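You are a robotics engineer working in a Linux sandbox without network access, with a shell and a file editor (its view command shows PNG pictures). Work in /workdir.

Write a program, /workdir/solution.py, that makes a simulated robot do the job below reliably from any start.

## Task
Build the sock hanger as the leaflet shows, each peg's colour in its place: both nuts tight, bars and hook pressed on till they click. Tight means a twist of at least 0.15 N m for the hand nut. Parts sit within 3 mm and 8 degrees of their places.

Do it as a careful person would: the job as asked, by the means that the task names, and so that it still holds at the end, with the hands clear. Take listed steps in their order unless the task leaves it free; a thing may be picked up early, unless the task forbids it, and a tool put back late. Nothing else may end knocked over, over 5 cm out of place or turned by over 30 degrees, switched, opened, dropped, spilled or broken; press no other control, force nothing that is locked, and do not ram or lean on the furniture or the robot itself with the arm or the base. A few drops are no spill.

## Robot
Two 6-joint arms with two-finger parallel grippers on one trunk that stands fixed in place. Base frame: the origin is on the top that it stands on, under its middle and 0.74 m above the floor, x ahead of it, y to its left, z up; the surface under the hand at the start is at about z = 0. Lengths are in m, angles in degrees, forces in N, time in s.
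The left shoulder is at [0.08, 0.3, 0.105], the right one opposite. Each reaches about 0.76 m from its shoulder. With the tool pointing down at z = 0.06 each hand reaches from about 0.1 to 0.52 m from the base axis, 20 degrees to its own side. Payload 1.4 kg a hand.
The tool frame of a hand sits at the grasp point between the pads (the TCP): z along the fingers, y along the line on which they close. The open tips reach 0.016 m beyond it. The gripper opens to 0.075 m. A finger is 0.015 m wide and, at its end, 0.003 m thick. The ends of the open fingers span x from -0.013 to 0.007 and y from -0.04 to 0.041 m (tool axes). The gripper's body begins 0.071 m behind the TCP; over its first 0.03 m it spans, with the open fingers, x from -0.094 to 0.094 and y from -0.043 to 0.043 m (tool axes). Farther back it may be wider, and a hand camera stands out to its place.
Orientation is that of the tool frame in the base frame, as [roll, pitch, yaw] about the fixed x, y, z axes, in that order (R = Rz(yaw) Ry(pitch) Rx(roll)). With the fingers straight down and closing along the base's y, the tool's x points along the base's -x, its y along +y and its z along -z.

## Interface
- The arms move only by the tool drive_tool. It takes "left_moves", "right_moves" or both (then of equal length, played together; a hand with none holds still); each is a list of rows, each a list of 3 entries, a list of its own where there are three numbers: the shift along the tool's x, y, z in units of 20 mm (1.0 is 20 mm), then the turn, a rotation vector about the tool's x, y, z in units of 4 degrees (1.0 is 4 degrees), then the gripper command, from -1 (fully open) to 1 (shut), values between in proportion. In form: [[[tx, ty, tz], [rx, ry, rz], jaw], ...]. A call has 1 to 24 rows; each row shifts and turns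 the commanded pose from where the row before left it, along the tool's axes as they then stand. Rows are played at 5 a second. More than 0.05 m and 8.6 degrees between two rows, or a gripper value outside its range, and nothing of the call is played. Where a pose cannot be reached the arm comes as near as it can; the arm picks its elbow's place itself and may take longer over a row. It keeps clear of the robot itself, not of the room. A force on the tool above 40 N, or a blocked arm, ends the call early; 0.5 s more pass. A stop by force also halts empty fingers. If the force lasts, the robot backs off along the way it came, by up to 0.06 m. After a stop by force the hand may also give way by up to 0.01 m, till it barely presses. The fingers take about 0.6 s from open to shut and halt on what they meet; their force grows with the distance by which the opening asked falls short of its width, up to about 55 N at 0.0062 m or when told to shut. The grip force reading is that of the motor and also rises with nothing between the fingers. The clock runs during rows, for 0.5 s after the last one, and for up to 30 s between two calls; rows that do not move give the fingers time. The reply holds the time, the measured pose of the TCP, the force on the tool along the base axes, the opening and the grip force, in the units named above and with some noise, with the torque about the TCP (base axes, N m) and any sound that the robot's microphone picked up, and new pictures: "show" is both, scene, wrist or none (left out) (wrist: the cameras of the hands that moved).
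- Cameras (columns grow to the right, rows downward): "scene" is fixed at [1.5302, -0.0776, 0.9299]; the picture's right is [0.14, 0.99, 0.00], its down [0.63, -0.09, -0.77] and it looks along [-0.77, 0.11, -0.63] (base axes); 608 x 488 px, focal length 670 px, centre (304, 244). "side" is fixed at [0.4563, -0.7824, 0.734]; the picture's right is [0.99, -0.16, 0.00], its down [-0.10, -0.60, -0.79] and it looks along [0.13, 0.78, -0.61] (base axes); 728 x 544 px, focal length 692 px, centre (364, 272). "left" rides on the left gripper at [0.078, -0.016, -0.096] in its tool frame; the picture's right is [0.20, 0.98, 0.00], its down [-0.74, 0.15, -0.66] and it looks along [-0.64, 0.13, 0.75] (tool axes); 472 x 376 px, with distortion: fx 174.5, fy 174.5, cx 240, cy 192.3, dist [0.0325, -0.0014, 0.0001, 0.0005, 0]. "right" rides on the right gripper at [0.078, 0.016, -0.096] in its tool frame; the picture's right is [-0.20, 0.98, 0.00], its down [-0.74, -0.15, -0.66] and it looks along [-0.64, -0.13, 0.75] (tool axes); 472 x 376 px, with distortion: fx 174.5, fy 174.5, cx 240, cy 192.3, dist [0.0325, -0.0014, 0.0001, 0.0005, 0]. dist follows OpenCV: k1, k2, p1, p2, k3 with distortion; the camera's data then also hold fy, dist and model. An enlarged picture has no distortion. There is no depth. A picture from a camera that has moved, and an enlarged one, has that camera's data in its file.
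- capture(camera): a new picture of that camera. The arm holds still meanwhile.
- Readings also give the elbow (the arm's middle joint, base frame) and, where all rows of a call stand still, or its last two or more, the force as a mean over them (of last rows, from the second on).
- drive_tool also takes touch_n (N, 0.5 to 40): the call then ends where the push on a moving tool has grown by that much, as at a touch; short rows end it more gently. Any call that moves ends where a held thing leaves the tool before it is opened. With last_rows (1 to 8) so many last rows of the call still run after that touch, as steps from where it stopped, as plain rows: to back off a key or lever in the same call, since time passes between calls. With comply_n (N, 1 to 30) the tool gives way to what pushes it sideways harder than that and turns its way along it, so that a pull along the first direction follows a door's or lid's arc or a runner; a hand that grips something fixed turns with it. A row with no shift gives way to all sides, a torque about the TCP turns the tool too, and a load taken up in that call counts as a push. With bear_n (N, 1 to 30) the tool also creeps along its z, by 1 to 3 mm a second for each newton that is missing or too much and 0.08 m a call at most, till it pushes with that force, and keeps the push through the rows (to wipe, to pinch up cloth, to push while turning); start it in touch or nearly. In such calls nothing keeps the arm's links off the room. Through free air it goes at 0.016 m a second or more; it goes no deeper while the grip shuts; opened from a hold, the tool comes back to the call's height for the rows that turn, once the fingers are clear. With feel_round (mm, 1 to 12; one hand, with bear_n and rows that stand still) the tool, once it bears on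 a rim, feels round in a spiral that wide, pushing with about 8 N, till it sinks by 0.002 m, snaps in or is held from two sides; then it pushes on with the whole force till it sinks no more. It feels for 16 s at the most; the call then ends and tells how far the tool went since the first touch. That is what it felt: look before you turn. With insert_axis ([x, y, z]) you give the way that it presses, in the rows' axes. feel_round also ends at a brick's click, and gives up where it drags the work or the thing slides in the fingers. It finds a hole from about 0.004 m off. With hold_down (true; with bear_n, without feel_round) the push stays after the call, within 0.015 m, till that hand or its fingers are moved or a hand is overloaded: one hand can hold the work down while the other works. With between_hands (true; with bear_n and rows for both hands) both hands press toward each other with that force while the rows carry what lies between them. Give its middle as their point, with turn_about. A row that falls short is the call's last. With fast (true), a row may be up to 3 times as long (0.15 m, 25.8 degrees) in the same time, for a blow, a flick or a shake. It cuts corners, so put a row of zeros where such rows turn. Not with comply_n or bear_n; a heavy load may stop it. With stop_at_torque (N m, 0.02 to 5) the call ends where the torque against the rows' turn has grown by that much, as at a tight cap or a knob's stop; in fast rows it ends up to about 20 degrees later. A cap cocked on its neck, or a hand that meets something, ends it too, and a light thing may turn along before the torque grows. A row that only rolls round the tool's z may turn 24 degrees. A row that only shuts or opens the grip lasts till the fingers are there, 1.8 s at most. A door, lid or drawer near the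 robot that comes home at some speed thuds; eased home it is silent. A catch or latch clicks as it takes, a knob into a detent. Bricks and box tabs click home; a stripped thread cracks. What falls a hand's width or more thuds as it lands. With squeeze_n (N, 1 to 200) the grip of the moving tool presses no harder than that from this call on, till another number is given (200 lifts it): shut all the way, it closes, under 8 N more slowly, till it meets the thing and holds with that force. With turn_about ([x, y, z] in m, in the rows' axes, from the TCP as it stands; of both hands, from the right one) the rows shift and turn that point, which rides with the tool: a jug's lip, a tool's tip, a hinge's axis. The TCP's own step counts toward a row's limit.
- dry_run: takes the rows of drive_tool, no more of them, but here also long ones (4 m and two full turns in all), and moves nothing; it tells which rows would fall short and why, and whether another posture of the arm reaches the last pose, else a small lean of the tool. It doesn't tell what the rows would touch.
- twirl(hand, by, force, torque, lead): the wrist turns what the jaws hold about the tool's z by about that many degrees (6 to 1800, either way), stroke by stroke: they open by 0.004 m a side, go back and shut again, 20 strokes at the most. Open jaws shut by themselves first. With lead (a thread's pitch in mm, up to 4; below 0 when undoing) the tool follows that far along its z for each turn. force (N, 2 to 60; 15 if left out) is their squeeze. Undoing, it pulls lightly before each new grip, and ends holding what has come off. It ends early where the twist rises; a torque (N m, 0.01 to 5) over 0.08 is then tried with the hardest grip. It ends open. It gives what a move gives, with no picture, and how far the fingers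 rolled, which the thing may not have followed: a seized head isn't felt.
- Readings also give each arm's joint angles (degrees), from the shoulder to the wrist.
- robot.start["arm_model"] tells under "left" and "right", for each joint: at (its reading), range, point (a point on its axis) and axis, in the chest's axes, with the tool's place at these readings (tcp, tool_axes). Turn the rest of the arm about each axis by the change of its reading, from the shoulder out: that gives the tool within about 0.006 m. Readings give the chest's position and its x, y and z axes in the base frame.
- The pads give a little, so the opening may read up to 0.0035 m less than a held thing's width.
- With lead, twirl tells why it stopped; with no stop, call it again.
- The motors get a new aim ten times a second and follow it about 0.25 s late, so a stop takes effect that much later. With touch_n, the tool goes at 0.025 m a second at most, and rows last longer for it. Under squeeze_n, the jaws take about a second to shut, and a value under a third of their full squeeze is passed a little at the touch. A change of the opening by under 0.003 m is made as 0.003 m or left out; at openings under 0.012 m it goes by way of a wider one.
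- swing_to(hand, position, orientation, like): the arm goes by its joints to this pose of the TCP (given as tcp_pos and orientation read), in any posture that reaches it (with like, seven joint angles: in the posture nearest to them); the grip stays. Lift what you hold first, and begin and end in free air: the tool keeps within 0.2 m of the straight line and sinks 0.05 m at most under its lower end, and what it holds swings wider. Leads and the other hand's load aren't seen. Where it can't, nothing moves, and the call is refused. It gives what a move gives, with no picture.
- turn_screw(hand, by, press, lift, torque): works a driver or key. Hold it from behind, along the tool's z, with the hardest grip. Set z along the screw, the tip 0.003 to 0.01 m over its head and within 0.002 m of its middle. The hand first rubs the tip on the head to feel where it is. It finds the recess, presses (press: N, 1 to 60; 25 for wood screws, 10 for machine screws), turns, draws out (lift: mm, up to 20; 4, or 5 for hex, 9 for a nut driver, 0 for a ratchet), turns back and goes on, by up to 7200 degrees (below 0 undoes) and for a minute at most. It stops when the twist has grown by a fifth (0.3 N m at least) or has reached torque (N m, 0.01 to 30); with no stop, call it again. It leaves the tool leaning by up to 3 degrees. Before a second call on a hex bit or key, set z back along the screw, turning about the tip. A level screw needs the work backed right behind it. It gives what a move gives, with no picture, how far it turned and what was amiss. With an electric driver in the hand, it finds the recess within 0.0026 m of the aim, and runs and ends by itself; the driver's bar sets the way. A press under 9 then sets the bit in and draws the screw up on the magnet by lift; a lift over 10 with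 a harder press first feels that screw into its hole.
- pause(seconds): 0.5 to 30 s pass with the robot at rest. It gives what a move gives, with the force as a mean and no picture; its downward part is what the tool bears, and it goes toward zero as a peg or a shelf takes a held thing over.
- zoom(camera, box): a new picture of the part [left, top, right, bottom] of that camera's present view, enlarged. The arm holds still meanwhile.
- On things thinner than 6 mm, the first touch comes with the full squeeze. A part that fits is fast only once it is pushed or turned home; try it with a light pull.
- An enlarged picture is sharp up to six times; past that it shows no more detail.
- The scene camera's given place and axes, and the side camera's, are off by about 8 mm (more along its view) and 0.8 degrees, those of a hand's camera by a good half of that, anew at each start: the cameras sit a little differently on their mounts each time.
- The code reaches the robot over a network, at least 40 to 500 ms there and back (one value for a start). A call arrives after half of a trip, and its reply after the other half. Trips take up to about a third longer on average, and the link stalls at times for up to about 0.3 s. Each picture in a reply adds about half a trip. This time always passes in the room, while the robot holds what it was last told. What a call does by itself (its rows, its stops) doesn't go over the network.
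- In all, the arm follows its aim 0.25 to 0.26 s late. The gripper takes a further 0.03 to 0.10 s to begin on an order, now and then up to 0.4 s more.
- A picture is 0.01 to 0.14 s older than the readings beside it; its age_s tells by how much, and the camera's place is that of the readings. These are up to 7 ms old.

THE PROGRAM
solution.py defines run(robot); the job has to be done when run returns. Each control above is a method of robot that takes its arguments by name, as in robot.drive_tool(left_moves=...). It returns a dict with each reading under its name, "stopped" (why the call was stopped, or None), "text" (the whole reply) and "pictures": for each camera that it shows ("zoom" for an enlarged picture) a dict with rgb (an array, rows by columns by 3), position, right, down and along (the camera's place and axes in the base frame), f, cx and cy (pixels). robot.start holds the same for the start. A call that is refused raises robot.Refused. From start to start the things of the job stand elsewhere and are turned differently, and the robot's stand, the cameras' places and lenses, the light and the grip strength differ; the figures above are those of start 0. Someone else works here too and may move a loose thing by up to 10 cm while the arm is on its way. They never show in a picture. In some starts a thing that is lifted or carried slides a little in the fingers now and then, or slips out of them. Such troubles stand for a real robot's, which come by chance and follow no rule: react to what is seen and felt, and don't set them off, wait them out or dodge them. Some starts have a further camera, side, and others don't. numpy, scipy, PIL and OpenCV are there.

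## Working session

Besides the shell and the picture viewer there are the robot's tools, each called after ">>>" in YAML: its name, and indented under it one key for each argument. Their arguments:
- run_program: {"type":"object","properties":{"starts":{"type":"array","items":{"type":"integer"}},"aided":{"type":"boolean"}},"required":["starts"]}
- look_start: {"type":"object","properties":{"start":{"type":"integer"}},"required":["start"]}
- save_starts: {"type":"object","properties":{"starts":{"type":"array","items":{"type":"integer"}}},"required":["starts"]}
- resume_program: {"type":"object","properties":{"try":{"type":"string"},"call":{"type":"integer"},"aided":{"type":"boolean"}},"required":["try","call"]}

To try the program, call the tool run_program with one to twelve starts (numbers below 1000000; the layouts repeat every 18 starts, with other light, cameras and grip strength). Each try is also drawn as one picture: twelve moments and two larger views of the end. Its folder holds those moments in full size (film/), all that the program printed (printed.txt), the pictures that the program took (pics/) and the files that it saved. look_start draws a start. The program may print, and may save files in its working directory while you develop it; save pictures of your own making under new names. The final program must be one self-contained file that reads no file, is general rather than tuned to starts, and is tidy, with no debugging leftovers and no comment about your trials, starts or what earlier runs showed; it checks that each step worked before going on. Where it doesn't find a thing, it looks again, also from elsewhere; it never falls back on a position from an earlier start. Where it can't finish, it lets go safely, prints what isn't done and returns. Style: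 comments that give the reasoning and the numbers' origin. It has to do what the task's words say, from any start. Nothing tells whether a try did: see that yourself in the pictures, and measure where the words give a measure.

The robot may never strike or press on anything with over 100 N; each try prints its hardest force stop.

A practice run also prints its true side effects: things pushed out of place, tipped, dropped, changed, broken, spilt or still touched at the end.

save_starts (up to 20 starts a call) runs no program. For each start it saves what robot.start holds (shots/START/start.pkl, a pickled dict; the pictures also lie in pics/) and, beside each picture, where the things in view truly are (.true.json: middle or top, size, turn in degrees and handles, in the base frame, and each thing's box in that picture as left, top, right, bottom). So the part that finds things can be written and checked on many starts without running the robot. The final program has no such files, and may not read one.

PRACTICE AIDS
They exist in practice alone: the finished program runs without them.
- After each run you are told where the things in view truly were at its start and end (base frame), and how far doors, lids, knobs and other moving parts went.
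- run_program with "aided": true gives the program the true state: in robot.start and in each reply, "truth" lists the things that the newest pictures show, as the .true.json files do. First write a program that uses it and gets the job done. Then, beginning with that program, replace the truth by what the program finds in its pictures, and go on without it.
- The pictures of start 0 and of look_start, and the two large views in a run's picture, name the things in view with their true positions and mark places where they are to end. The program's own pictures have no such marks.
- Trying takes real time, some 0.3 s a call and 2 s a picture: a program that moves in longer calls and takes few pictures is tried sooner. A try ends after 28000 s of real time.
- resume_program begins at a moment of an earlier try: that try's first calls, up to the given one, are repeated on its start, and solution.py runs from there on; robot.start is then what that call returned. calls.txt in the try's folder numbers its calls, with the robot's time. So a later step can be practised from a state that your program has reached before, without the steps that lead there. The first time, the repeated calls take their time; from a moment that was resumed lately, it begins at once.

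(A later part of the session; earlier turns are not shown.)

>>> run_program:
  starts: [0,1,3,5,8,15,17,2,9,10,13,14]

```text
start 0: the program ran to its end; ended at 2217 s after 1784 calls; force stops 0; side effects: none; picture: runs/043_start0/film.png
truly, at the start (base frame, m): hanging peg middle [0.387, 0.187, 0.055], turned 135.0 degrees; hanging peg middle [0.29, 0.089, 0.055], turned 135.0 degrees; hanging peg middle [0.324, 0.185, 0.055], turned 135.0 degrees; hanging peg middle [0.42, 0.219, 0.055], turned 135.0 degrees; hanging peg middle [0.322, 0.122, 0.055], turned 135.0 degrees; hanging peg middle [0.356, 0.218, 0.055], turned 135.0 degrees; hanging peg middle [0.259, 0.12, 0.055], turned 135.0 degrees; hanging peg middle [0.355, 0.154, 0.055], turned 135.0 degrees; hanging peg middle [0.389, 0.25, 0.055], turned 135.0 degrees; hanging peg middle [0.291, 0.153, 0.055], turned 135.0 degrees; hanger post middle [0.318, 0.269, 0.038], turned -135.0 degrees; cross bar middle [0.761, -0.252, 0.027], turned 135.0 degrees; cross bar middle [0.732, -0.223, 0.027], turned 135.0 degrees; cross bar middle [0.703, -0.194, 0.027], turned 135.0 degrees; cross bar middle [0.674, -0.165, 0.027], turned 135.0 degrees; hand nut middle [0.608, 0.042, 0.019], turned 135.0 degrees
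truly, at the end (base frame, m): hanging peg middle [0.408, 0.145, 0.055], turned 137.0 degrees; hanging peg middle [0.391, -0.011, 0.082], turned 138.0 degrees; hanging peg middle [0.501, 0.11, 0.082], turned 138.0 degrees; hanging peg middle [0.589, -0.194, 0.074], turned 137.0 degrees; hanging peg middle [0.431, -0.048, 0.082], turned 137.0 degrees; hanging peg middle [0.659, -0.036, 0.082], turned 138.0 degrees; hanging peg middle [0.549, -0.158, 0.082], turned 138.0 degrees; hanging peg middle [0.543, 0.072, 0.082], turned 136.0 degrees; hanging peg middle [0.421, 0.073, 0.067], turned 137.0 degrees; hanging peg middle [0.67, -0.158, 0.067], turned 137.0 degrees; hanger post middle [0.544, -0.042, 0.117], turned -43.0 degrees; cross bar middle [0.644, -0.135, 0.097], turned 137.0 degrees; cross bar middle [0.604, -0.097, 0.096], turned -42.0 degrees; cross bar middle [0.487, 0.012, 0.096], turned 137.0 degrees; cross bar middle [0.446, 0.049, 0.096], turned 138.0 degrees; hand nut middle [0.517, -0.017, 0.106], turned 131.0 degrees
the leaflet is not where it was left
the bar was let fall
the bar is not where it was
the left arm can't get at the bar to press it
the left arm can't get at the bar to press it
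the left arm can't get at the bar to press it
the left arm can't get at the bar to press it
the blue was let fall
the blue was let fall
the yellow sticks in its slot
the yellow was let fall
the red was let fall
the hook was let fall
[1784 2216s] summary ['DROP bar 92 [227.  20. 137.]', 'GAVE UP bars no click was heard', 'DROP blue 125 [-252.   90.  220.]', 'LOST the blue did not get to its place', 'LOST neither arm can take the blue to it', 'DROP blue 117 [-187.  -93.  198.]', 'LOST neither arm can take the blue to it', 'LOST neither arm can take the yellow to ', 'DROP yellow 77 [-263.  -96.  189.]', 'DROP red 54 [-272.   92.  142.]', 'DROP hook 86 [-265.  -82.  147.]']

start 1: the program ran to its end; ended at 2212 s after 1495 calls; force stops 0; side effects: none; picture: runs/043_start1/film.png
truly, at the start (base frame, m): hanging peg middle [0.387, 0.187, 0.055], turned 135.0 degrees; hanging peg middle [0.29, 0.089, 0.055], turned 135.0 degrees; hanging peg middle [0.324, 0.185, 0.055], turned 135.0 degrees; hanging peg middle [0.42, 0.219, 0.055], turned 135.0 degrees; hanging peg middle [0.322, 0.122, 0.055], turned 135.0 degrees; hanging peg middle [0.356, 0.218, 0.055], turned 135.0 degrees; hanging peg middle [0.259, 0.12, 0.055], turned 135.0 degrees; hanging peg middle [0.355, 0.154, 0.055], turned 135.0 degrees; hanging peg middle [0.389, 0.25, 0.055], turned 135.0 degrees; hanging peg middle [0.291, 0.153, 0.055], turned 135.0 degrees; hanger post middle [0.318, 0.269, 0.038], turned -135.0 degrees; cross bar middle [0.761, -0.252, 0.027], turned 135.0 degrees; cross bar middle [0.732, -0.223, 0.027], turned 135.0 degrees; cross bar middle [0.703, -0.194, 0.027], turned 135.0 degrees; cross bar middle [0.674, -0.165, 0.027], turned 135.0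 degrees; hand nut middle [0.608, 0.042, 0.019], turned 135.0 degrees
truly, at the end (base frame, m): hanging peg middle [0.362, 0.031, 0.081], turned 135.0 degrees; hanging peg middle [0.55, -0.161, 0.081], turned 135.0 degrees; hanging peg middle [0.668, -0.047, 0.081], turned 134.0 degrees; hanging peg middle [0.478, 0.146, 0.081], turned 135.0 degrees; hanging peg middle [0.4, -0.008, 0.081], turned 135.0 degrees; hanging peg middle [0.629, -0.007, 0.081], turned 134.0 degrees; hanging peg middle [0.512, -0.122, 0.081], turned 134.0 degrees; hanging peg middle [0.517, 0.106, 0.081], turned 135.0 degrees; hanging peg middle [0.395, 0.114, 0.067], turned 135.0 degrees; hanging peg middle [0.633, -0.129, 0.067], turned 135.0 degrees; hanger post middle [0.515, -0.007, 0.117], turned 135.0 degrees; cross bar middle [0.609, -0.104, 0.095], turned 134.0 degrees; cross bar middle [0.571, -0.065, 0.095], turned 134.0 degrees; cross bar middle [0.458, 0.049, 0.095], turned 134.0 degrees; cross bar middle [0.42, 0.088, 0.095], turned 135.0 degrees; hand nut middle [0.488, 0.019, 0.106], turned 159.0 degrees
the nut was let fall
the bar was let fall
the bar slipped from the fingers
the bar was let fall
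the jaws did not close on the bar
the blue was let fall
the blue slipped from the fingers
the blue was let fall
the yellow was let fall
the yellow was let fall
the red was let fall
the hook was let fall
the hook is not where it was
[1495 2210s] summary ['DROP nut 75 [-15.  84. 128.]', 'DROP bar 88 [225.   2. 159.]', 'DROP bar 70 [355.   5. 118.]', 'DROP blue 70 [-227.  -91.  143.]', 'DROP blue 118 [-176.   86.  208.]', 'DROP yellow 66 [-273.  -91.  144.]', 'DROP yellow 77 [-223.    2.  180.]', 'DROP red 82 [-267.   82.  177.]', 'DROP hook 90 [-284.  -66.  134.]', 'LOST neither arm can take the hook to it', 'GAVE UP hook neither arm can take the ho']

start 3: the program ran to its end; ended at 1294 s after 1121 calls; force stops 0; side effects: none; picture: runs/043_start3/film.png
truly, at the start (base frame, m): hanging peg middle [0.387, 0.187, 0.055], turned 135.0 degrees; hanging peg middle [0.29, 0.089, 0.055], turned 135.0 degrees; hanging peg middle [0.324, 0.185, 0.055], turned 135.0 degrees; hanging peg middle [0.42, 0.219, 0.055], turned 135.0 degrees; hanging peg middle [0.322, 0.122, 0.055], turned 135.0 degrees; hanging peg middle [0.356, 0.218, 0.055], turned 135.0 degrees; hanging peg middle [0.259, 0.12, 0.055], turned 135.0 degrees; hanging peg middle [0.355, 0.154, 0.055], turned 135.0 degrees; hanging peg middle [0.389, 0.25, 0.055], turned 135.0 degrees; hanging peg middle [0.291, 0.153, 0.055], turned 135.0 degrees; hanger post middle [0.318, 0.269, 0.038], turned -135.0 degrees; cross bar middle [0.761, -0.252, 0.027], turned 135.0 degrees; cross bar middle [0.732, -0.223, 0.027], turned 135.0 degrees; cross bar middle [0.703, -0.194, 0.027], turned 135.0 degrees; cross bar middle [0.674, -0.165, 0.027], turned 135.0 degrees; hand nut middle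 [0.608, 0.042, 0.019], turned 135.0 degrees
truly, at the end (base frame, m): hanging peg middle [0.362, 0.028, 0.081], turned 134.0 degrees; hanging peg middle [0.552, -0.164, 0.081], turned 135.0 degrees; hanging peg middle [0.668, -0.047, 0.081], turned 135.0 degrees; hanging peg middle [0.479, 0.144, 0.081], turned 134.0 degrees; hanging peg middle [0.513, -0.124, 0.081], turned 134.0 degrees; hanging peg middle [0.518, 0.105, 0.081], turned 134.0 degrees; hanging peg middle [0.631, -0.009, 0.081], turned 134.0 degrees; hanging peg middle [0.401, -0.01, 0.081], turned 134.0 degrees; hanging peg middle [0.396, 0.111, 0.067], turned 135.0 degrees; hanging peg middle [0.635, -0.13, 0.067], turned 135.0 degrees; hanger post middle [0.516, -0.009, 0.118], turned 135.0 degrees; cross bar middle [0.611, -0.105, 0.095], turned 135.0 degrees; cross bar middle [0.572, -0.066, 0.095], turned 135.0 degrees; cross bar middle [0.459, 0.047, 0.095], turned 134.0 degrees; cross bar middle [0.42, 0.086, 0.095], turned 135.0 degrees; hand nut middle [0.489, 0.017, 0.112], turned 165.0 degrees
the nut was let fall
the nut is not seen in the hand
there is no place to leave the nut
the bar was let fall
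the bar was let fall
the bar was let fall
the post was let fall
the nut was let fall
the blue was let fall
the blue was let fall
the yellow was let fall
the leaflet is not where it was left
[1121 1292s] summary ['DROP nut 45 [-23. 103. 104.]', 'DROP bar 62 [227.   6. 118.]', 'DROP bar 74 [248.  12. 107.]', 'DROP bar 63 [290.   9. 105.]', 'DROP post 94 [-316.   96.  131.]', 'DROP nut 48 [ 35. 118.  93.]', 'DROP blue 54 [-272.   -1.  140.]', 'DROP blue 120 [-185.  -78.  192.]', 'DROP yellow 50 [-230.    2.  137.]']

start 5: the program ran to its end; ended at 1593 s after 1228 calls; force stops 0; side effects: none; picture: runs/043_start5/film.png
truly, at the start (base frame, m): hanging peg middle [0.387, 0.187, 0.055], turned 135.0 degrees; hanging peg middle [0.29, 0.089, 0.055], turned 135.0 degrees; hanging peg middle [0.324, 0.185, 0.055], turned 135.0 degrees; hanging peg middle [0.42, 0.219, 0.055], turned 135.0 degrees; hanging peg middle [0.322, 0.122, 0.055], turned 135.0 degrees; hanging peg middle [0.356, 0.218, 0.055], turned 135.0 degrees; hanging peg middle [0.259, 0.12, 0.055], turned 135.0 degrees; hanging peg middle [0.355, 0.154, 0.055], turned 135.0 degrees; hanging peg middle [0.389, 0.25, 0.055], turned 135.0 degrees; hanging peg middle [0.291, 0.153, 0.055], turned 135.0 degrees; hanger post middle [0.318, 0.269, 0.038], turned -135.0 degrees; cross bar middle [0.761, -0.252, 0.027], turned 135.0 degrees; cross bar middle [0.732, -0.223, 0.027], turned 135.0 degrees; cross bar middle [0.703, -0.194, 0.027], turned 135.0 degrees; cross bar middle [0.674, -0.165, 0.027], turned 135.0 degrees; hand nut middle [0.608, 0.042, 0.019], turned 135.0 degrees
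truly, at the end (base frame, m): hanging peg middle [0.351, 0.039, 0.081], turned 135.0 degrees; hanging peg middle [0.542, -0.15, 0.081], turned 134.0 degrees; hanging peg middle [0.308, 0.186, 0.014], turned -103.0 degrees; hanging peg middle [0.466, 0.155, 0.081], turned 135.0 degrees; hanging peg middle [0.39, 0.0, 0.081], turned 136.0 degrees; hanging peg middle [0.619, 0.004, 0.081], turned -46.0 degrees; hanging peg middle [0.504, -0.112, 0.081], turned 135.0 degrees; hanging peg middle [0.505, 0.116, 0.081], turned 135.0 degrees; hanging peg middle [0.384, 0.122, 0.067], turned 135.0 degrees; hanging peg middle [0.626, -0.117, 0.067], turned 135.0 degrees; hanger post middle [0.504, 0.002, 0.117], turned 136.0 degrees; cross bar middle [0.601, -0.093, 0.095], turned 135.0 degrees; cross bar middle [0.561, -0.054, 0.095], turned 135.0 degrees; cross bar middle [0.448, 0.058, 0.095], turned 135.0 degrees; cross bar middle [0.409, 0.097, 0.095], turned 135.0 degrees; hand nut middle [0.478, 0.029, 0.106], turned 137.0 degrees
the bar was let fall
the bar was let fall
the blue was let fall
the blue was let fall
the blue was let fall
the yellow was let fall
the yellow was let fall
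out of the left arm's reach
the hook was let fall
[1228 1592s] summary ['DROP bar 45 [245.  13. 111.]', 'DROP bar 67 [297.  11. 113.]', 'DROP blue 95 [-215.   33.  201.]', 'LOST neither arm can take the blue to it', 'DROP blue 70 [-229.  -92.  144.]', 'DROP blue 114 [-201.   86.  195.]', 'DROP yellow 110 [-240.   62.  201.]', 'DROP yellow 121 [-195.  -58.  203.]', 'DROP hook 98 [-290.  -59.  143.]', 'LOST neither arm can take the hook to it', 'GAVE UP hook neither arm can take the ho']

start 8: the program ran to its end; ended at 2265 s after 1484 calls; force stops 0; side effects: none; picture: runs/043_start8/film.png
truly, at the start (base frame, m): hanging peg middle [0.387, 0.187, 0.055], turned 135.0 degrees; hanging peg middle [0.29, 0.089, 0.055], turned 135.0 degrees; hanging peg middle [0.324, 0.185, 0.055], turned 135.0 degrees; hanging peg middle [0.42, 0.219, 0.055], turned 135.0 degrees; hanging peg middle [0.322, 0.122, 0.055], turned 135.0 degrees; hanging peg middle [0.356, 0.218, 0.055], turned 135.0 degrees; hanging peg middle [0.259, 0.12, 0.055], turned 135.0 degrees; hanging peg middle [0.355, 0.154, 0.055], turned 135.0 degrees; hanging peg middle [0.389, 0.25, 0.055], turned 135.0 degrees; hanging peg middle [0.291, 0.153, 0.055], turned 135.0 degrees; hanger post middle [0.318, 0.269, 0.038], turned -135.0 degrees; cross bar middle [0.761, -0.252, 0.027], turned 135.0 degrees; cross bar middle [0.732, -0.223, 0.027], turned 135.0 degrees; cross bar middle [0.703, -0.194, 0.027], turned 135.0 degrees; cross bar middle [0.674, -0.165, 0.027], turned 135.0 degrees; hand nut middle [0.608, 0.042, 0.019], turned 135.0 degrees
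truly, at the end (base frame, m): hanging peg middle [0.36, 0.028, 0.081], turned 134.0 degrees; hanging peg middle [0.55, -0.164, 0.081], turned -45.0 degrees; hanging peg middle [0.666, -0.048, 0.081], turned 135.0 degrees; hanging peg middle [0.478, 0.143, 0.081], turned 134.0 degrees; hanging peg middle [0.511, -0.124, 0.081], turned 134.0 degrees; hanging peg middle [0.516, 0.104, 0.081], turned 134.0 degrees; hanging peg middle [0.628, -0.009, 0.081], turned 134.0 degrees; hanging peg middle [0.399, -0.011, 0.081], turned 134.0 degrees; hanging peg middle [0.394, 0.111, 0.067], turned 133.0 degrees; hanging peg middle [0.633, -0.131, 0.067], turned 136.0 degrees; hanger post middle [0.513, -0.009, 0.117], turned 134.0 degrees; cross bar middle [0.608, -0.106, 0.095], turned 135.0 degrees; cross bar middle [0.57, -0.067, 0.095], turned 135.0 degrees; cross bar middle [0.457, 0.047, 0.095], turned 134.0 degrees; cross bar middle [0.419, 0.086, 0.095], turned 134.0 degrees; hand nut middle [0.487, 0.017, 0.106], turned 156.0 degrees
no free way for the left arm
the bar was let fall
the blue was let fall
the blue was let fall
the jaws did not close on the yellow
the red was let fall
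the hook was let fall
the hook is not where it was left
the hook is not where it was left
the hook is not where it was
[1484 2264s] summary ['DROP bar 90 [210.  23. 105.]', 'DROP blue 81 [-215.  -94.  190.]', 'DROP blue 77 [-224.   87.  185.]', 'DROP red 77 [-272.  -46.  143.]', 'DROP hook 47 [-311.  -69.   76.]', 'LOST the hook did not get to its place', 'GAVE UP hook the hook did not get to its']

start 15: the program ran to its end; ended at 195 s after 111 calls; force stops 0; side effects: peg airer leaflet is still touched; picture: runs/043_start15/film.png
truly, at the start (base frame, m): hanging peg middle [0.387, 0.187, 0.055], turned 135.0 degrees; hanging peg middle [0.29, 0.089, 0.055], turned 135.0 degrees; hanging peg middle [0.324, 0.185, 0.055], turned 135.0 degrees; hanging peg middle [0.42, 0.219, 0.055], turned 135.0 degrees; hanging peg middle [0.322, 0.122, 0.055], turned 135.0 degrees; hanging peg middle [0.356, 0.218, 0.055], turned 135.0 degrees; hanging peg middle [0.259, 0.12, 0.055], turned 135.0 degrees; hanging peg middle [0.355, 0.154, 0.055], turned 135.0 degrees; hanging peg middle [0.389, 0.25, 0.055], turned 135.0 degrees; hanging peg middle [0.291, 0.153, 0.055], turned 135.0 degrees; hanger post middle [0.318, 0.269, 0.038], turned -135.0 degrees; cross bar middle [0.761, -0.252, 0.027], turned 135.0 degrees; cross bar middle [0.732, -0.223, 0.027], turned 135.0 degrees; cross bar middle [0.703, -0.194, 0.027], turned 135.0 degrees; cross bar middle [0.674, -0.165, 0.027], turned 135.0 degrees; hand nut middle [0.608, 0.042, 0.019], turned 135.0 degrees
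truly, at the end (base frame, m): hanging peg middle [0.387, 0.187, 0.055], turned 135.0 degrees; hanging peg middle [0.29, 0.089, 0.055], turned 135.0 degrees; hanging peg middle [0.324, 0.185, 0.055], turned 135.0 degrees; hanging peg middle [0.42, 0.219, 0.055], turned 135.0 degrees; hanging peg middle [0.322, 0.122, 0.055], turned 135.0 degrees; hanging peg middle [0.356, 0.218, 0.055], turned 135.0 degrees; hanging peg middle [0.259, 0.12, 0.055], turned 135.0 degrees; hanging peg middle [0.355, 0.154, 0.055], turned 135.0 degrees; hanging peg middle [0.389, 0.25, 0.055], turned 135.0 degrees; hanging peg middle [0.291, 0.153, 0.055], turned 135.0 degrees; hanger post middle [0.318, 0.269, 0.038], turned -135.0 degrees; cross bar middle [0.761, -0.252, 0.027], turned 135.0 degrees; cross bar middle [0.732, -0.223, 0.027], turned 135.0 degrees; cross bar middle [0.703, -0.194, 0.027], turned 135.0 degrees; cross bar middle [0.674, -0.165, 0.027], turned 135.0 degrees; hand nut middle [0.608, 0.042, 0.019], turned 135.0 degrees
out of the left arm's reach
out of the left arm's reach
the leaflet is not where it was
[111 195s] 
         ~~^^^^
  File "solution.py", line 2874, in main
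    try: stages(c,n,n)
         ~~~~~~^^^^^^^
  File "solution.py", line 2824, in stages
    if n not in skip: t=time.process_time(); f(); checkpoint(c,n); say('cpu',round(time.process_time()-t))
                                             ~^^
  File "solution.py", line 2526, in park_leaflet
    self.move_leaflet([pose(rot_z(turn * DEG), apply(self.arms[0].base(), (x, y, 0)) * (1, 1, 0)) @ shift(y=0.085)
    ~~~~~~~~~~~~~~~~~^^^^^^^^^^^^^^^^^^^^^^^^^^^^^^^^^^^^^^^^^^^^^^^^^^^^^^^^^^^^^^^^^^^^^^^^^^^^^^^^^^^^^^^^^^^^^
                       for turn, x, y in ((11, 0.152, 0.568), (15, 0.15, 0.575))])
                       ^^^^^^^^^^^^^^^^^^^^^^^^^^^^^^^^^^^^^^^^^^^^^^^^^^^^^^^^^^^
  File "solution.py", line 2513, in move_leaflet
    raise Trouble('the leaflet could not be moved')
<run_path>.Trouble: the leaflet could not be moved

start 17: the program ran to its end; ended at 897 s after 634 calls; force stops 0; side effects: none; picture: runs/043_start17/film.png
truly, at the start (base frame, m): hanging peg middle [0.387, 0.187, 0.055], turned 135.0 degrees; hanging peg middle [0.29, 0.089, 0.055], turned 135.0 degrees; hanging peg middle [0.324, 0.185, 0.055], turned 135.0 degrees; hanging peg middle [0.42, 0.219, 0.055], turned 135.0 degrees; hanging peg middle [0.322, 0.122, 0.055], turned 135.0 degrees; hanging peg middle [0.356, 0.218, 0.055], turned 135.0 degrees; hanging peg middle [0.259, 0.12, 0.055], turned 135.0 degrees; hanging peg middle [0.355, 0.154, 0.055], turned 135.0 degrees; hanging peg middle [0.389, 0.25, 0.055], turned 135.0 degrees; hanging peg middle [0.291, 0.153, 0.055], turned 135.0 degrees; hanger post middle [0.318, 0.269, 0.038], turned -135.0 degrees; cross bar middle [0.761, -0.252, 0.027], turned 135.0 degrees; cross bar middle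 [0.732, -0.223, 0.027], turned 135.0 degrees; cross bar middle [0.703, -0.194, 0.027], turned 135.0 degrees; cross bar middle [0.674, -0.165, 0.027], turned 135.0 degrees; hand nut middle [0.608, 0.042, 0.019], turned 135.0 degrees
truly, at the end (base frame, m): hanging peg middle [0.388, 0.186, 0.055], turned 135.0 degrees; hanging peg middle [0.291, 0.089, 0.055], turned 135.0 degrees; hanging peg middle [0.324, 0.185, 0.055], turned 134.0 degrees; hanging peg middle [0.42, 0.219, 0.055], turned 135.0 degrees; hanging peg middle [0.323, 0.121, 0.055], turned 135.0 degrees; hanging peg middle [0.357, 0.218, 0.055], turned 135.0 degrees; hanging peg middle [0.259, 0.12, 0.055], turned 135.0 degrees; hanging peg middle [0.356, 0.154, 0.055], turned 135.0 degrees; hanging peg middle [0.389, 0.25, 0.055], turned 135.0 degrees; hanging peg middle [0.292, 0.152, 0.055], turned 135.0 degrees; hanger post middle [0.318, 0.269, 0.038], turned -135.0 degrees; cross bar middle [0.399, -0.275, 0.007], turned 163.0 degrees; cross bar middle [0.574, -0.064, 0.096], turned 135.0 degrees; cross bar middle [0.46, 0.05, 0.096], turned 135.0 degrees; cross bar middle [0.422, 0.088, 0.096], turned 136.0 degrees; hand nut middle [0.608, 0.042, 0.019], turned 135.0 degrees
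the bar was let fall
the bar was let fall
the jaws did not close on the bar
the bar is not where it was left
the bar is not where it was left
[634 891s] ", line 2743, in run
    try: fn(rb)
         ~~^^^^
  File "solution.py", line 2874, in main
    try: stages(c,n,n)
         ~~~~~~^^^^^^^
  File "solution.py", line 2824, in stages
    if n not in skip: t=time.process_time(); f(); checkpoint(c,n); say('cpu',round(time.process_time()-t))
                                             ~^^
  File "solution.py", line 2548, in put_bars
    self.bars = [self.bring(self.named('bar', self.tray), stations(self.spine, places(x, 0, 0), TENON_HEIGHT, [3]))
                 ~~~~~~~~~~^^^^^^^^^^^^^^^^^^^^^^^^^^^^^^^^^^^^^^^^^^^^^^^^^^^^^^^^^^^^^^^^^^^^^^^^^^^^^^^^^^^^^^^^
  File "solution.py", line 2860, in bring
    try: return _bring(self,parts,ends)
                ~~~~~~^^^^^^^^^^^^^^^^^
  File "solution.py", line 2347, in bring
    raise Trouble(f'the {parts[0].name} did not get to its place')
<run_path>.Trouble: the bar did not get to its place

start 2: the program ran to its end; ended at 110 s after 67 calls; force stops 0; side effects: none; picture: runs/043_start2/film.png
truly, at the start (base frame, m): hanging peg middle [0.387, 0.187, 0.055], turned 135.0 degrees; hanging peg middle [0.29, 0.089, 0.055], turned 135.0 degrees; hanging peg middle [0.324, 0.185, 0.055], turned 135.0 degrees; hanging peg middle [0.42, 0.219, 0.055], turned 135.0 degrees; hanging peg middle [0.322, 0.122, 0.055], turned 135.0 degrees; hanging peg middle [0.356, 0.218, 0.055], turned 135.0 degrees; hanging peg middle [0.259, 0.12, 0.055], turned 135.0 degrees; hanging peg middle [0.355, 0.154, 0.055], turned 135.0 degrees; hanging peg middle [0.389, 0.25, 0.055], turned 135.0 degrees; hanging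 peg middle [0.291, 0.153, 0.055], turned 135.0 degrees; hanger post middle [0.318, 0.269, 0.038], turned -135.0 degrees; cross bar middle [0.761, -0.252, 0.027], turned 135.0 degrees; cross bar middle [0.732, -0.223, 0.027], turned 135.0 degrees; cross bar middle [0.703, -0.194, 0.027], turned 135.0 degrees; cross bar middle [0.674, -0.165, 0.027], turned 135.0 degrees; hand nut middle [0.608, 0.042, 0.019], turned 135.0 degrees
truly, at the end (base frame, m): hanging peg middle [0.387, 0.187, 0.055], turned 135.0 degrees; hanging peg middle [0.29, 0.089, 0.055], turned 135.0 degrees; hanging peg middle [0.324, 0.185, 0.055], turned 135.0 degrees; hanging peg middle [0.42, 0.219, 0.055], turned 135.0 degrees; hanging peg middle [0.322, 0.122, 0.055], turned 135.0 degrees; hanging peg middle [0.356, 0.218, 0.055], turned 135.0 degrees; hanging peg middle [0.259, 0.12, 0.055], turned 135.0 degrees; hanging peg middle [0.355, 0.154, 0.055], turned 135.0 degrees; hanging peg middle [0.389, 0.25, 0.055], turned 135.0 degrees; hanging peg middle [0.291, 0.153, 0.055], turned 135.0 degrees; hanger post middle [0.318, 0.269, 0.038], turned -135.0 degrees; cross bar middle [0.761, -0.252, 0.027], turned 135.0 degrees; cross bar middle [0.732, -0.223, 0.027], turned 135.0 degrees; cross bar middle [0.703, -0.194, 0.027], turned 135.0 degrees; cross bar middle [0.674, -0.165, 0.027], turned 135.0 degrees; hand nut middle [0.608, 0.042, 0.019], turned 135.0 degrees
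out of the left arm's reach
the leaflet is not where it was
[67 110s] 
         ~~^^^^
  File "solution.py", line 2874, in main
    try: stages(c,n,n)
         ~~~~~~^^^^^^^
  File "solution.py", line 2824, in stages
    if n not in skip: t=time.process_time(); f(); checkpoint(c,n); say('cpu',round(time.process_time()-t))
                                             ~^^
  File "solution.py", line 2526, in park_leaflet
    self.move_leaflet([pose(rot_z(turn * DEG), apply(self.arms[0].base(), (x, y, 0)) * (1, 1, 0)) @ shift(y=0.085)
    ~~~~~~~~~~~~~~~~~^^^^^^^^^^^^^^^^^^^^^^^^^^^^^^^^^^^^^^^^^^^^^^^^^^^^^^^^^^^^^^^^^^^^^^^^^^^^^^^^^^^^^^^^^^^^^
                       for turn, x, y in ((11, 0.152, 0.568), (15, 0.15, 0.575))])
                       ^^^^^^^^^^^^^^^^^^^^^^^^^^^^^^^^^^^^^^^^^^^^^^^^^^^^^^^^^^^
  File "solution.py", line 2513, in move_leaflet
    raise Trouble('the leaflet could not be moved')
<run_path>.Trouble: the leaflet could not be moved

start 9: the program ran to its end; ended at 2506 s after 1647 calls; force stops 0; side effects: pa peg6 on the floor; picture: runs/043_start9/film.png
truly, at the start (base frame, m): hanging peg middle [0.388, 0.187, 0.055], turned 135.0 degrees; hanging peg middle [0.29, 0.089, 0.055], turned 135.0 degrees; hanging peg middle [0.324, 0.186, 0.055], turned 135.0 degrees; hanging peg middle [0.42, 0.219, 0.055], turned 135.0 degrees; hanging peg middle [0.323, 0.122, 0.055], turned 135.0 degrees; hanging peg middle [0.357, 0.218, 0.055], turned 135.0 degrees; hanging peg middle [0.259, 0.121, 0.055], turned 135.0 degrees; hanging peg middle [0.355, 0.154, 0.055], turned 135.0 degrees; hanging peg middle [0.389, 0.251, 0.055], turned 135.0 degrees; hanging peg middle [0.292, 0.153, 0.055], turned 135.0 degrees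; hanger post middle [0.319, 0.269, 0.038], turned -135.0 degrees; cross bar middle [0.761, -0.252, 0.027], turned 135.0 degrees; cross bar middle [0.732, -0.223, 0.027], turned 135.0 degrees; cross bar middle [0.703, -0.194, 0.027], turned 135.0 degrees; cross bar middle [0.674, -0.165, 0.027], turned 135.0 degrees; hand nut middle [0.608, 0.043, 0.019], turned 135.0 degrees
truly, at the end (base frame, m): hanging peg middle [0.361, 0.03, 0.081], turned 134.0 degrees; hanging peg middle [0.551, -0.162, 0.081], turned 134.0 degrees; hanging peg middle [0.669, -0.047, 0.081], turned 134.0 degrees; hanging peg middle [0.479, 0.145, 0.081], turned 134.0 degrees; hanging peg middle [0.4, -0.008, 0.081], turned 136.0 degrees; hanging peg middle [1.053, 0.11, -0.734], turned 59.0 degrees; hanging peg middle [0.512, -0.123, 0.081], turned 134.0 degrees; hanging peg middle [0.518, 0.106, 0.081], turned 134.0 degrees; hanging peg middle [0.396, 0.112, 0.067], turned 134.0 degrees; hanging peg middle [0.634, -0.129, 0.067], turned 134.0 degrees; hanger post middle [0.515, -0.009, 0.118], turned 134.0 degrees; cross bar middle [0.61, -0.105, 0.095], turned 134.0 degrees; cross bar middle [0.571, -0.065, 0.095], turned 134.0 degrees; cross bar middle [0.459, 0.049, 0.095], turned 134.0 degrees; cross bar middle [0.42, 0.088, 0.095], turned 134.0 degrees; hand nut middle [0.488, 0.019, 0.112], turned 178.0 degrees
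the post was let fall
the blue was let fall
the yellow was let fall
the yellow did not go in
there is no place to leave the yellow
the yellow was let fall
the hook was let fall
the hook is not where it was
the hook is not seen in the hand
[1647 2502s] summary ['DROP post 100 [-295.   53.  150.]', 'DROP blue 97 [-201.   84.  197.]', 'DROP yellow 126 [-210.   76.  221.]', 'LOST the yellow is not to be found', 'DROP yellow 78 [-223.    3.  184.]', 'DROP hook 52 [-312.  -68.   84.]']

start 10: the program ran to its end; ended at 202 s after 165 calls; force stops 0; side effects: none; picture: runs/043_start10/film.png
truly, at the start (base frame, m): hanging peg middle [0.387, 0.187, 0.055], turned 135.0 degrees; hanging peg middle [0.29, 0.089, 0.055], turned 135.0 degrees; hanging peg middle [0.324, 0.185, 0.055], turned 135.0 degrees; hanging peg middle [0.42, 0.219, 0.055], turned 135.0 degrees; hanging peg middle [0.323, 0.121, 0.055], turned 135.0 degrees; hanging peg middle [0.356, 0.218, 0.055], turned 135.0 degrees; hanging peg middle [0.259, 0.12, 0.055], turned 135.0 degrees; hanging peg middle [0.355, 0.154, 0.055], turned 135.0 degrees; hanging peg middle [0.389, 0.25, 0.055], turned 135.0 degrees; hanging peg middle [0.292, 0.152, 0.055], turned 135.0 degrees; hanger post middle [0.318, 0.269, 0.038], turned -135.0 degrees; cross bar middle [0.761, -0.252, 0.027], turned 135.0 degrees; cross bar middle [0.732, -0.223, 0.027], turned 135.0 degrees; cross bar middle [0.703, -0.194, 0.027], turned 135.0 degrees; cross bar middle [0.674, -0.165, 0.027], turned 135.0 degrees; hand nut middle [0.608, 0.042, 0.019], turned 135.0 degrees
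truly, at the end (base frame, m): hanging peg middle [0.388, 0.187, 0.055], turned 135.0 degrees; hanging peg middle [0.29, 0.089, 0.055], turned 135.0 degrees; hanging peg middle [0.324, 0.185, 0.055], turned 135.0 degrees; hanging peg middle [0.42, 0.219, 0.055], turned 135.0 degrees; hanging peg middle [0.323, 0.121, 0.055], turned 135.0 degrees; hanging peg middle [0.356, 0.218, 0.055], turned 135.0 degrees; hanging peg middle [0.259, 0.12, 0.055], turned 135.0 degrees; hanging peg middle [0.355, 0.154, 0.055], turned 135.0 degrees; hanging peg middle [0.389, 0.25, 0.055], turned 135.0 degrees; hanging peg middle [0.292, 0.152, 0.055], turned 135.0 degrees; hanger post middle [0.318, 0.269, 0.038], turned -135.0 degrees; cross bar middle [0.761, -0.252, 0.027], turned 135.0 degrees; cross bar middle [0.733, -0.221, 0.026], turned -48.0 degrees; cross bar middle [0.46, 0.049, 0.096], turned 135.0 degrees; cross bar middle [0.421, 0.088, 0.096], turned 137.0 degrees; hand nut middle [0.608, 0.042, 0.019], turned 135.0 degrees
the bar was let fall
[165 195s] olution.py", line 2824, in stages
    if n not in skip: t=time.process_time(); f(); checkpoint(c,n); say('cpu',round(time.process_time()-t))
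                                             ~^^
  File "solution.py", line 2548, in put_bars
    self.bars = [self.bring(self.named('bar', self.tray), stations(self.spine, places(x, 0, 0), TENON_HEIGHT, [3]))
                 ~~~~~~~~~~^^^^^^^^^^^^^^^^^^^^^^^^^^^^^^^^^^^^^^^^^^^^^^^^^^^^^^^^^^^^^^^^^^^^^^^^^^^^^^^^^^^^^^^^
  File "solution.py", line 2860, in bring
    try: return _bring(self,parts,ends)
                ~~~~~~^^^^^^^^^^^^^^^^^
  File "solution.py", line 2329, in bring
    arm, start, hold, end = self.way(parts, ends)
                            ~~~~~~~~^^^^^^^^^^^^^
  File "solution.py", line 2105, in way
    raise Trouble(f'neither arm can take the {name} to its place')
<run_path>.Trouble: neither arm can take the bar to its place

start 13: the program ran to its end; ended at 1655 s after 1092 calls; force stops 0; side effects: none; picture: runs/043_start13/film.png
truly, at the start (base frame, m): hanging peg middle [0.387, 0.187, 0.055], turned 135.0 degrees; hanging peg middle [0.29, 0.089, 0.055], turned 135.0 degrees; hanging peg middle [0.324, 0.185, 0.055], turned 135.0 degrees; hanging peg middle [0.42, 0.219, 0.055], turned 135.0 degrees; hanging peg middle [0.322, 0.122, 0.055], turned 135.0 degrees; hanging peg middle [0.356, 0.218, 0.055], turned 135.0 degrees; hanging peg middle [0.259, 0.12, 0.055], turned 135.0 degrees; hanging peg middle [0.355, 0.154, 0.055], turned 135.0 degrees; hanging peg middle [0.389, 0.25, 0.055], turned 135.0 degrees; hanging peg middle [0.291, 0.153, 0.055], turned 135.0 degrees; hanger post middle [0.318, 0.269, 0.038], turned -135.0 degrees; cross bar middle [0.761, -0.252, 0.027], turned 135.0 degrees; cross bar middle [0.732, -0.223, 0.027], turned 135.0 degrees; cross bar middle [0.703, -0.194, 0.027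], turned 135.0 degrees; cross bar middle [0.674, -0.165, 0.027], turned 135.0 degrees; hand nut middle [0.608, 0.042, 0.019], turned 135.0 degrees
truly, at the end (base frame, m): hanging peg middle [0.36, 0.03, 0.081], turned 134.0 degrees; hanging peg middle [0.549, -0.162, 0.081], turned -46.0 degrees; hanging peg middle [0.667, -0.048, 0.081], turned 134.0 degrees; hanging peg middle [0.478, 0.145, 0.081], turned 135.0 degrees; hanging peg middle [0.398, -0.008, 0.081], turned 133.0 degrees; hanging peg middle [0.628, -0.008, 0.081], turned 135.0 degrees; hanging peg middle [0.511, -0.123, 0.081], turned 134.0 degrees; hanging peg middle [0.517, 0.105, 0.081], turned 133.0 degrees; hanging peg middle [0.395, 0.113, 0.067], turned 133.0 degrees; hanging peg middle [0.632, -0.13, 0.067], turned 135.0 degrees; hanger post middle [0.513, -0.008, 0.117], turned -45.0 degrees; cross bar middle [0.608, -0.105, 0.095], turned 134.0 degrees; cross bar middle [0.569, -0.066, 0.095], turned 134.0 degrees; cross bar middle [0.457, 0.049, 0.095], turned 133.0 degrees; cross bar middle [0.419, 0.088, 0.095], turned 134.0 degrees; hand nut middle [0.487, 0.019, 0.106], turned 133.0 degrees
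the blue was let fall
the yellow was let fall
[1092 1653s] summary ['DROP blue 122 [-147.  -69.  195.]', 'DROP yellow 51 [-229.  -45.  139.]']

start 14: the program ran to its end; ended at 82 s after 54 calls; force stops 0; side effects: none; picture: runs/043_start14/film.png
truly, at the start (base frame, m): hanging peg middle [0.388, 0.186, 0.055], turned 135.0 degrees; hanging peg middle [0.29, 0.089, 0.055], turned 135.0 degrees; hanging peg middle [0.324, 0.185, 0.055], turned 135.0 degrees; hanging peg middle [0.42, 0.219, 0.055], turned 135.0 degrees; hanging peg middle [0.323, 0.121, 0.055], turned 135.0 degrees; hanging peg middle [0.357, 0.217, 0.055], turned 135.0 degrees; hanging peg middle [0.259, 0.12, 0.055], turned 135.0 degrees; hanging peg middle [0.355, 0.154, 0.055], turned 135.0 degrees; hanging peg middle [0.389, 0.25, 0.055], turned 135.0 degrees; hanging peg middle [0.292, 0.152, 0.055], turned 135.0 degrees; hanger post middle [0.318, 0.269, 0.038], turned -135.0 degrees; cross bar middle [0.761, -0.252, 0.027], turned 135.0 degrees; cross bar middle [0.732, -0.223, 0.027], turned 135.0 degrees; cross bar middle [0.703, -0.194, 0.027], turned 135.0 degrees; cross bar middle [0.674, -0.165, 0.027], turned 135.0 degrees; hand nut middle [0.608, 0.042, 0.019], turned 135.0 degrees
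truly, at the end (base frame, m): hanging peg middle [0.388, 0.186, 0.055], turned 135.0 degrees; hanging peg middle [0.29, 0.089, 0.055], turned 135.0 degrees; hanging peg middle [0.324, 0.185, 0.055], turned 135.0 degrees; hanging peg middle [0.42, 0.219, 0.055], turned 135.0 degrees; hanging peg middle [0.323, 0.121, 0.055], turned 135.0 degrees; hanging peg middle [0.357, 0.217, 0.055], turned 135.0 degrees; hanging peg middle [0.259, 0.12, 0.055], turned 135.0 degrees; hanging peg middle [0.355, 0.154, 0.055], turned 135.0 degrees; hanging peg middle [0.389, 0.25, 0.055], turned 135.0 degrees; hanging peg middle [0.292, 0.152, 0.055], turned 135.0 degrees; hanger post middle [0.318, 0.269, 0.038], turned -135.0 degrees; cross bar middle [0.761, -0.252, 0.027], turned 135.0 degrees; cross bar middle [0.732, -0.223, 0.027], turned 135.0 degrees; cross bar middle [0.703, -0.194, 0.027], turned 135.0 degrees; cross bar middle [0.674, -0.165, 0.027], turned 135.0 degrees; hand nut middle [0.608, 0.042, 0.019], turned 135.0 degrees
the leaflet is not where it was
the leaflet is not where it was
[54 82s] 
         ~~^^^^
  File "solution.py", line 2874, in main
    try: stages(c,n,n)
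         ~~~~~~^^^^^^^
  File "solution.py", line 2824, in stages
    if n not in skip: t=time.process_time(); f(); checkpoint(c,n); say('cpu',round(time.process_time()-t))
                                             ~^^
  File "solution.py", line 2526, in park_leaflet
    self.move_leaflet([pose(rot_z(turn * DEG), apply(self.arms[0].base(), (x, y, 0)) * (1, 1, 0)) @ shift(y=0.085)
    ~~~~~~~~~~~~~~~~~^^^^^^^^^^^^^^^^^^^^^^^^^^^^^^^^^^^^^^^^^^^^^^^^^^^^^^^^^^^^^^^^^^^^^^^^^^^^^^^^^^^^^^^^^^^^^
                       for turn, x, y in ((11, 0.152, 0.568), (15, 0.15, 0.575))])
                       ^^^^^^^^^^^^^^^^^^^^^^^^^^^^^^^^^^^^^^^^^^^^^^^^^^^^^^^^^^^
  File "solution.py", line 2513, in move_leaflet
    raise Trouble('the leaflet could not be moved')
<run_path>.Trouble: the leaflet could not be moved
```

```bash
cd /workdir; wc -l src/*; cat src/85_job.py
```

```text
   102 src/10_math.py
   137 src/20_shape.py
   316 src/30_vision.py
    96 src/40_kinematics.py
   132 src/50_things.py
   317 src/60_arm.py
   223 src/70_cell.py
   488 src/75_finding.py
   619 src/80_handling.py
   262 src/85_job.py
  2692 total


# ---------------------------------------------------------------- the job

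def stations(base, goals, entry=0, drops=(0,)):
    """Ends for a part. Letting it go higher up (mm), to slide down the rest, is a last resort."""
    return [Station(base, goal, entry * MM, drop * MM, drop / 7) for goal in goals for drop in drops]


ANY_TURN = range(0, 360, 20)


class Job(Handling):
    # --- the leaflet

    def see_leaflet(self, arm, doubt):
        leaflet = self.leaflet
        leaflet.cov = doubt
        region = cube(apply(leaflet.world(), leaflet.shape.middle), (0.23, 0.23, 0.16))
        if arm.load is None:
            fit = self.fit([(camera, region) for camera in self.fixed + [arm.camera]], [leaflet], self.things)
        else:
            fit = Fit([self.snap(camera, region) for camera in self.fixed], [leaflet], self.scene(), [leaflet]).solve()
        say('leaflet', pose_step(KIT, leaflet.world()) * MMD)
        return self.keep(fit, leaflet, 0.55)

    def carry_leaflet(self, arm, hold, goal):
        leaflet = self.leaflet
        for height in (0.04, 0):  # the hand's camera is to pass close by the board, so it looks from afar first
            self.travel(arm, arm.raised(leaflet.T @ hold.hover, height), hold.opening)
            if not self.see_leaflet(arm, standing(5, 1)):
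                raise Trouble('the leaflet is not where it was')
        start = leaflet.T
        if self.leaflet_home is None:
            self.leaflet_home = start
        arm.slide(start @ hold.reach)
        arm.settle(start @ hold.reach, tries=2)
        arm.set_jaws(0, 200)
        self.attach(arm, leaflet, hold)
        arm.bear(-2.75 * UP, apply(leaflet.T, (0, -0.085, 0.08)))  # its weight, at its centre of mass
        arm.slide(self.carrying(arm, shift(z=0.03) @ start), 0.3, free=False)
        self.see_leaflet(arm, spread(8, 3)) or self.see_leaflet(arm, spread(20, 8))
        self.travel(arm, shift(z=0.06) @ goal @ hold.T, pace=0.6, room=0.025, lean=18 * DEG)
        self.see_leaflet(arm, spread(8, 3)) or self.see_leaflet(arm, spread(20, 8))
        arm.slide(self.carrying(arm, shift(z=0.02) @ goal), 0.3)
        arm.slide(self.carrying(arm, shift(z=-0.002) @ goal), 0.2, free=False)
        arm.bear()
        arm.nudge(self.carrying(arm, goal), free=False)
        self.detach(arm, ROOM)
        arm.set_jaws(hold.opening)
        leaflet.T = goal.copy()
        arm.slide(goal @ hold.hover)
        if not self.see_leaflet(arm, standing(6, 2)):
            raise Trouble('the leaflet is not where it was left')

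    def refind_leaflet(self):
        last, steps = self.leaflet.world(), self.random.standard_normal((60, 3)) * np.linspace(0, 1, 60)[:, None]
        guesses = poses(turns(2, yaw_of(last) + 15 * DEG * steps[:, 2]), (last[:3, 3] + 0.06 * steps) * (1, 1, 0))
        self.things.remove(self.leaflet)
        T = self.find_leaflet(guesses)
        self.leaflet = self.add('leaflet', guesses[0] if T is None else T)
        return T is not None

    def move_leaflet(self, goals):
        arm = self.arms[0]
        ends = [Station(ROOM, goal, 0.045, cost=2 * rank) for rank, goal in enumerate(goals)]
        self.rest(self.other(arm))
        for attempt in range(4):
            way = self.plan([self.leaflet], ends, HOLDS['leaflet'], arms=[arm])
            if len(way) == 1:
                break
            try:
                self.carry_leaflet(arm, way[3], way[4].goal)
            except Trouble as trouble:
                print(trouble)
                say('TROUBLE', trouble)
                self.put_down(arm)
                if not self.refind_leaflet():
                    continue
            miss = pose_step(way[4].goal, self.leaflet.T)
            if np.linalg.norm(miss[:2]) < 0.02 and abs(miss[5]) < 6 * DEG:
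                return
        raise Trouble('the leaflet could not be moved')

    # --- the steps

    def read_leaflet(self):
        for camera in self.fixed:
            self.colours = self.read_colours(camera)
            if self.colours:
                return
        raise Trouble('the leaflet can\'t be read')

    def park_leaflet(self):
        """The leaflet stands between the right arm and the tray, so it waits beside the left arm."""
        self.move_leaflet([pose(rot_z(turn * DEG), apply(self.arms[0].base(), (x, y, 0)) * (1, 1, 0)) @ shift(y=0.085)
                           for turn, x, y in ((11, 0.152, 0.568), (15, 0.15, 0.575))])

    def return_leaflet(self):
        """If it stood very askew, at the end of the arm's reach, it is set back a little straighter."""
        straighter = pose(rot_z(-0.5 * yaw_of(inv(self.tray.T) @ self.leaflet_home)))
        self.move_leaflet([self.leaflet_home, self.leaflet_home @ shift(y=-0.09) @ straighter @ shift(y=0.09)])
        self.leaflet_home = None

    def set_out_nuts(self):
        """Once the bars are on, an arm gets at a nut only in the gap between the inner bars, on its own side."""
        nuts = self.named('nut', self.tray)
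        for x, y in ((20, 100), (0, -100)):
            nut = min(nuts, key=lambda nut: np.hypot(*(nut.T[:2, 3] / MM - (x, y))))
            nuts.remove(nut)
            if np.hypot(*(nut.T[:2, 3] / MM - (x, y))) > 15:
                self.bring([nut], stations(self.tray, places(x, y, MAT_TOP, ANY_TURN)))

    def put_bars(self):
        clues = []
        for x in (-0.02, 0.2):
            clues += self.hand_clues(self.arms[1:], apply(self.tray.T, (x, 0, 0.05)), 0.13, clues)
        self.bars = [self.bring(self.named('bar', self.tray), stations(self.spine, places(x, 0, 0), TENON_HEIGHT, [3]))
                     for x in (-TENONS[1], -TENONS[0], TENONS[0], TENONS[1])]

    def press_home(self, team):
        for attempt in range(4):
            try:
                self.press(team, 0.5 * (1 + attempt))
                self.refit_tray()
                for arm, part in team.items():
                    part.T[2, 3] = self.ends[part][0].goal[2, 3] if part in self.fast else part.T[2, 3]
                    part.T[:3, :3] = rot_z(round(yaw_of(part.T) / math.pi) * math.pi)
                    self.check(arm, part)
            except Trouble as trouble:
                print(trouble)
                say('TROUBLE', trouble)
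                for part in set(team.values()) - self.fast:
                    self.restore(part)
            if self.fast.issuperset(team.values()):
                return
        raise Trouble('no click was heard')

    def press_bars(self):
        """The spine would tip in its cradle if an outer bar were pressed alone."""
        left, right = self.arms
        for team in ({right: self.bars[3], left: self.bars[0]}, {right: self.bars[2]}, {right: self.bars[1]}):
            self.press_home(team)

    def put_post(self):
        self.bring(self.named('post', self.tray), stations(self.spine, places(0, 0, 0), STUD_HEIGHT, [1]))

    def tighten(self, nut):
        """Runs a nut down in a light grip, counting the turns, and then twists it in a hard one till the
        wrist feels twice the twist that is asked for. The pads hold about 0.01 N m for each newton."""
        def stud():
            return shift(*apply(self.spine.world(), (math.copysign(STUD * MM, nut.T[0, 3]), 0, 0)))

        stroke, arm = max(((self.stroke(arm, nut, stud()[:3, 3]), arm) for arm in self.arms), key=lambda pair: len(pair[0]))
        if len(stroke) < 8:
            raise Trouble('neither arm can turn the nut')
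        to_go, stops, squeeze = (nut.T[2, 3] / MM - PLATE - 0.3) * 2 * math.pi, '', 40  # the pitch is 1 mm
        self.rest(self.other(arm))
        self.travel(arm, arm.hover(stud() @ stroke[0]), NUT_OPENING)
        try:
            for count in range(int(10 * 360 / (3 * len(stroke)))):
                if count % 5 == 0 or stops:
                    nut.cov, self.spine.cov = spread((0.3, 0.3, 1), 0.3), spine_doubt()
                    self.keep(self.look(arm, cube(nut.world()[:3, 3], 0.06), [nut, self.spine]))
                    say('nut', nut.T[:3, 3] * 1e3, round(to_go / DEG))
                if to_go > 0:
                    turned, _ = self.turn(arm, stud() @ stroke, 15, 1.25)
                else:
                    turned, stopped = self.turn(arm, stud() @ stroke, squeeze, 0.8, stop_at_torque=0.3)
                    stops += 'x' if stopped else '-'
                    squeeze += 5 * (to_go < -200 * DEG and not stopped)
                    if stops.endswith('xx') or stops.count('x') == 3:
                        return self.fast.add(nut)
                to_go -= turned
                nut.T[2, 3] = max(PLATE * MM, nut.T[2, 3] - turned / (2 * math.pi) * MM)
        finally:
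            self.back_off(arm, NUT_OPENING)
            self.refit_tray()

    def put_nut(self, side):
        ends = stations(self.spine, places(side * STUD, 0, PLATE, ANY_TURN), STUD_HEIGHT - PLATE, [10])
        nut = self.bring(self.named('nut', self.tray), ends)
        for attempt in range(3):
            try:
                self.tighten(nut)
            except Trouble as trouble:
                print(trouble)
                say('TROUBLE', trouble)
                self.restore(nut)
            if nut in self.fast:
                return
        raise Trouble('the nut did not get tight')

    def put_pegs(self, group):
        for x, y in EYES[group]:
            base, goals = self.spine, places(x, 0, 0)
            if y:
                base = min(self.bars, key=lambda bar: abs(bar.T[0, 3] - x * MM))
                goals = places(0, y * np.sign(base.T[0, 0]), BEAM)
            self.bring(self.named(self.colours[group], self.tray), stations(base, goals, PEG_LENGTH, (4, 11, 18, 25)))

    def put_hook(self):
        ends = stations(self.spine, places(0, 0, COLUMN_TOP, [0]), POST_TOP - COLUMN_TOP, [5])
        self.press_home({self.arms[0]: self.bring(self.named('hook', self.tray), ends)})

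    def clear_hands(self):
        for arm in self.arms:
            self.rest(arm)

    def look_over(self):
        """With the hands clear, makes sure that each part is still in its place."""
        self.clear_hands()
        region = apply(self.spine.world(), cube((0, 0, 0.02), (0.19, 0.1, 0.08)))
        self.spine.cov = spread(0.7, (2.5, 0.2, 0.2))
        self.keep(self.fit([(camera, region) for camera in self.fixed], [self.spine], self.kit()))
        for part in self.strays([part for part in self.ends if self.spine in part.chain()], region):
            self.restore(part)
        self.clear_hands()

    def give_up(self):
        """Leaves things as tidy as they can be left."""
        for arm in self.arms:
            with contextlib.suppress(Trouble):
                if arm.load is not None:
                    (self.put_down if arm.load is self.leaflet else self.unload)(arm)
        with contextlib.suppress(Trouble):
            if self.leaflet_home is not None:
                self.return_leaflet()
        with contextlib.suppress(Trouble):
            self.clear_hands()

    def steps(self):
        """The leaflet goes back before the hook goes on, as the hook would stand in its way."""
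        return [('finding the things', self.survey),
                ('reading the leaflet', self.read_leaflet),
                ('moving the leaflet aside', self.park_leaflet),
                ('setting out the nuts', self.set_out_nuts),
                ('setting the bars on the spine', self.put_bars),
                ('pressing the bars home', self.press_bars),
                ('setting the post on the studs', self.put_post),
                ('the first nut', lambda: self.put_nut(1)),
                ('the second nut', lambda: self.put_nut(-1)),
                ('the outer bars\' pegs', lambda: self.put_pegs(0)),
                ('the inner bars\' pegs', lambda: self.put_pegs(1)),
                ('the spine\'s pegs', lambda: self.put_pegs(2)),
                ('looking the hanger over', self.look_over),
                ('putting the leaflet back', self.return_leaflet),
                ('the hook', self.put_hook),
                ('the last look', self.look_over)]


def run(robot):
    job = Job(robot)
    steps = job.steps()
    try:
        while steps:
            steps[0][1]()
            steps.pop(0)
        print('The hanger is built.')
    except Exception as trouble:  # whatever it is, the hands are not to be left holding something
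        print(f'Stopped, as {trouble}. Not done:', ', '.join(what for what, _ in steps))
        job.give_up()
```

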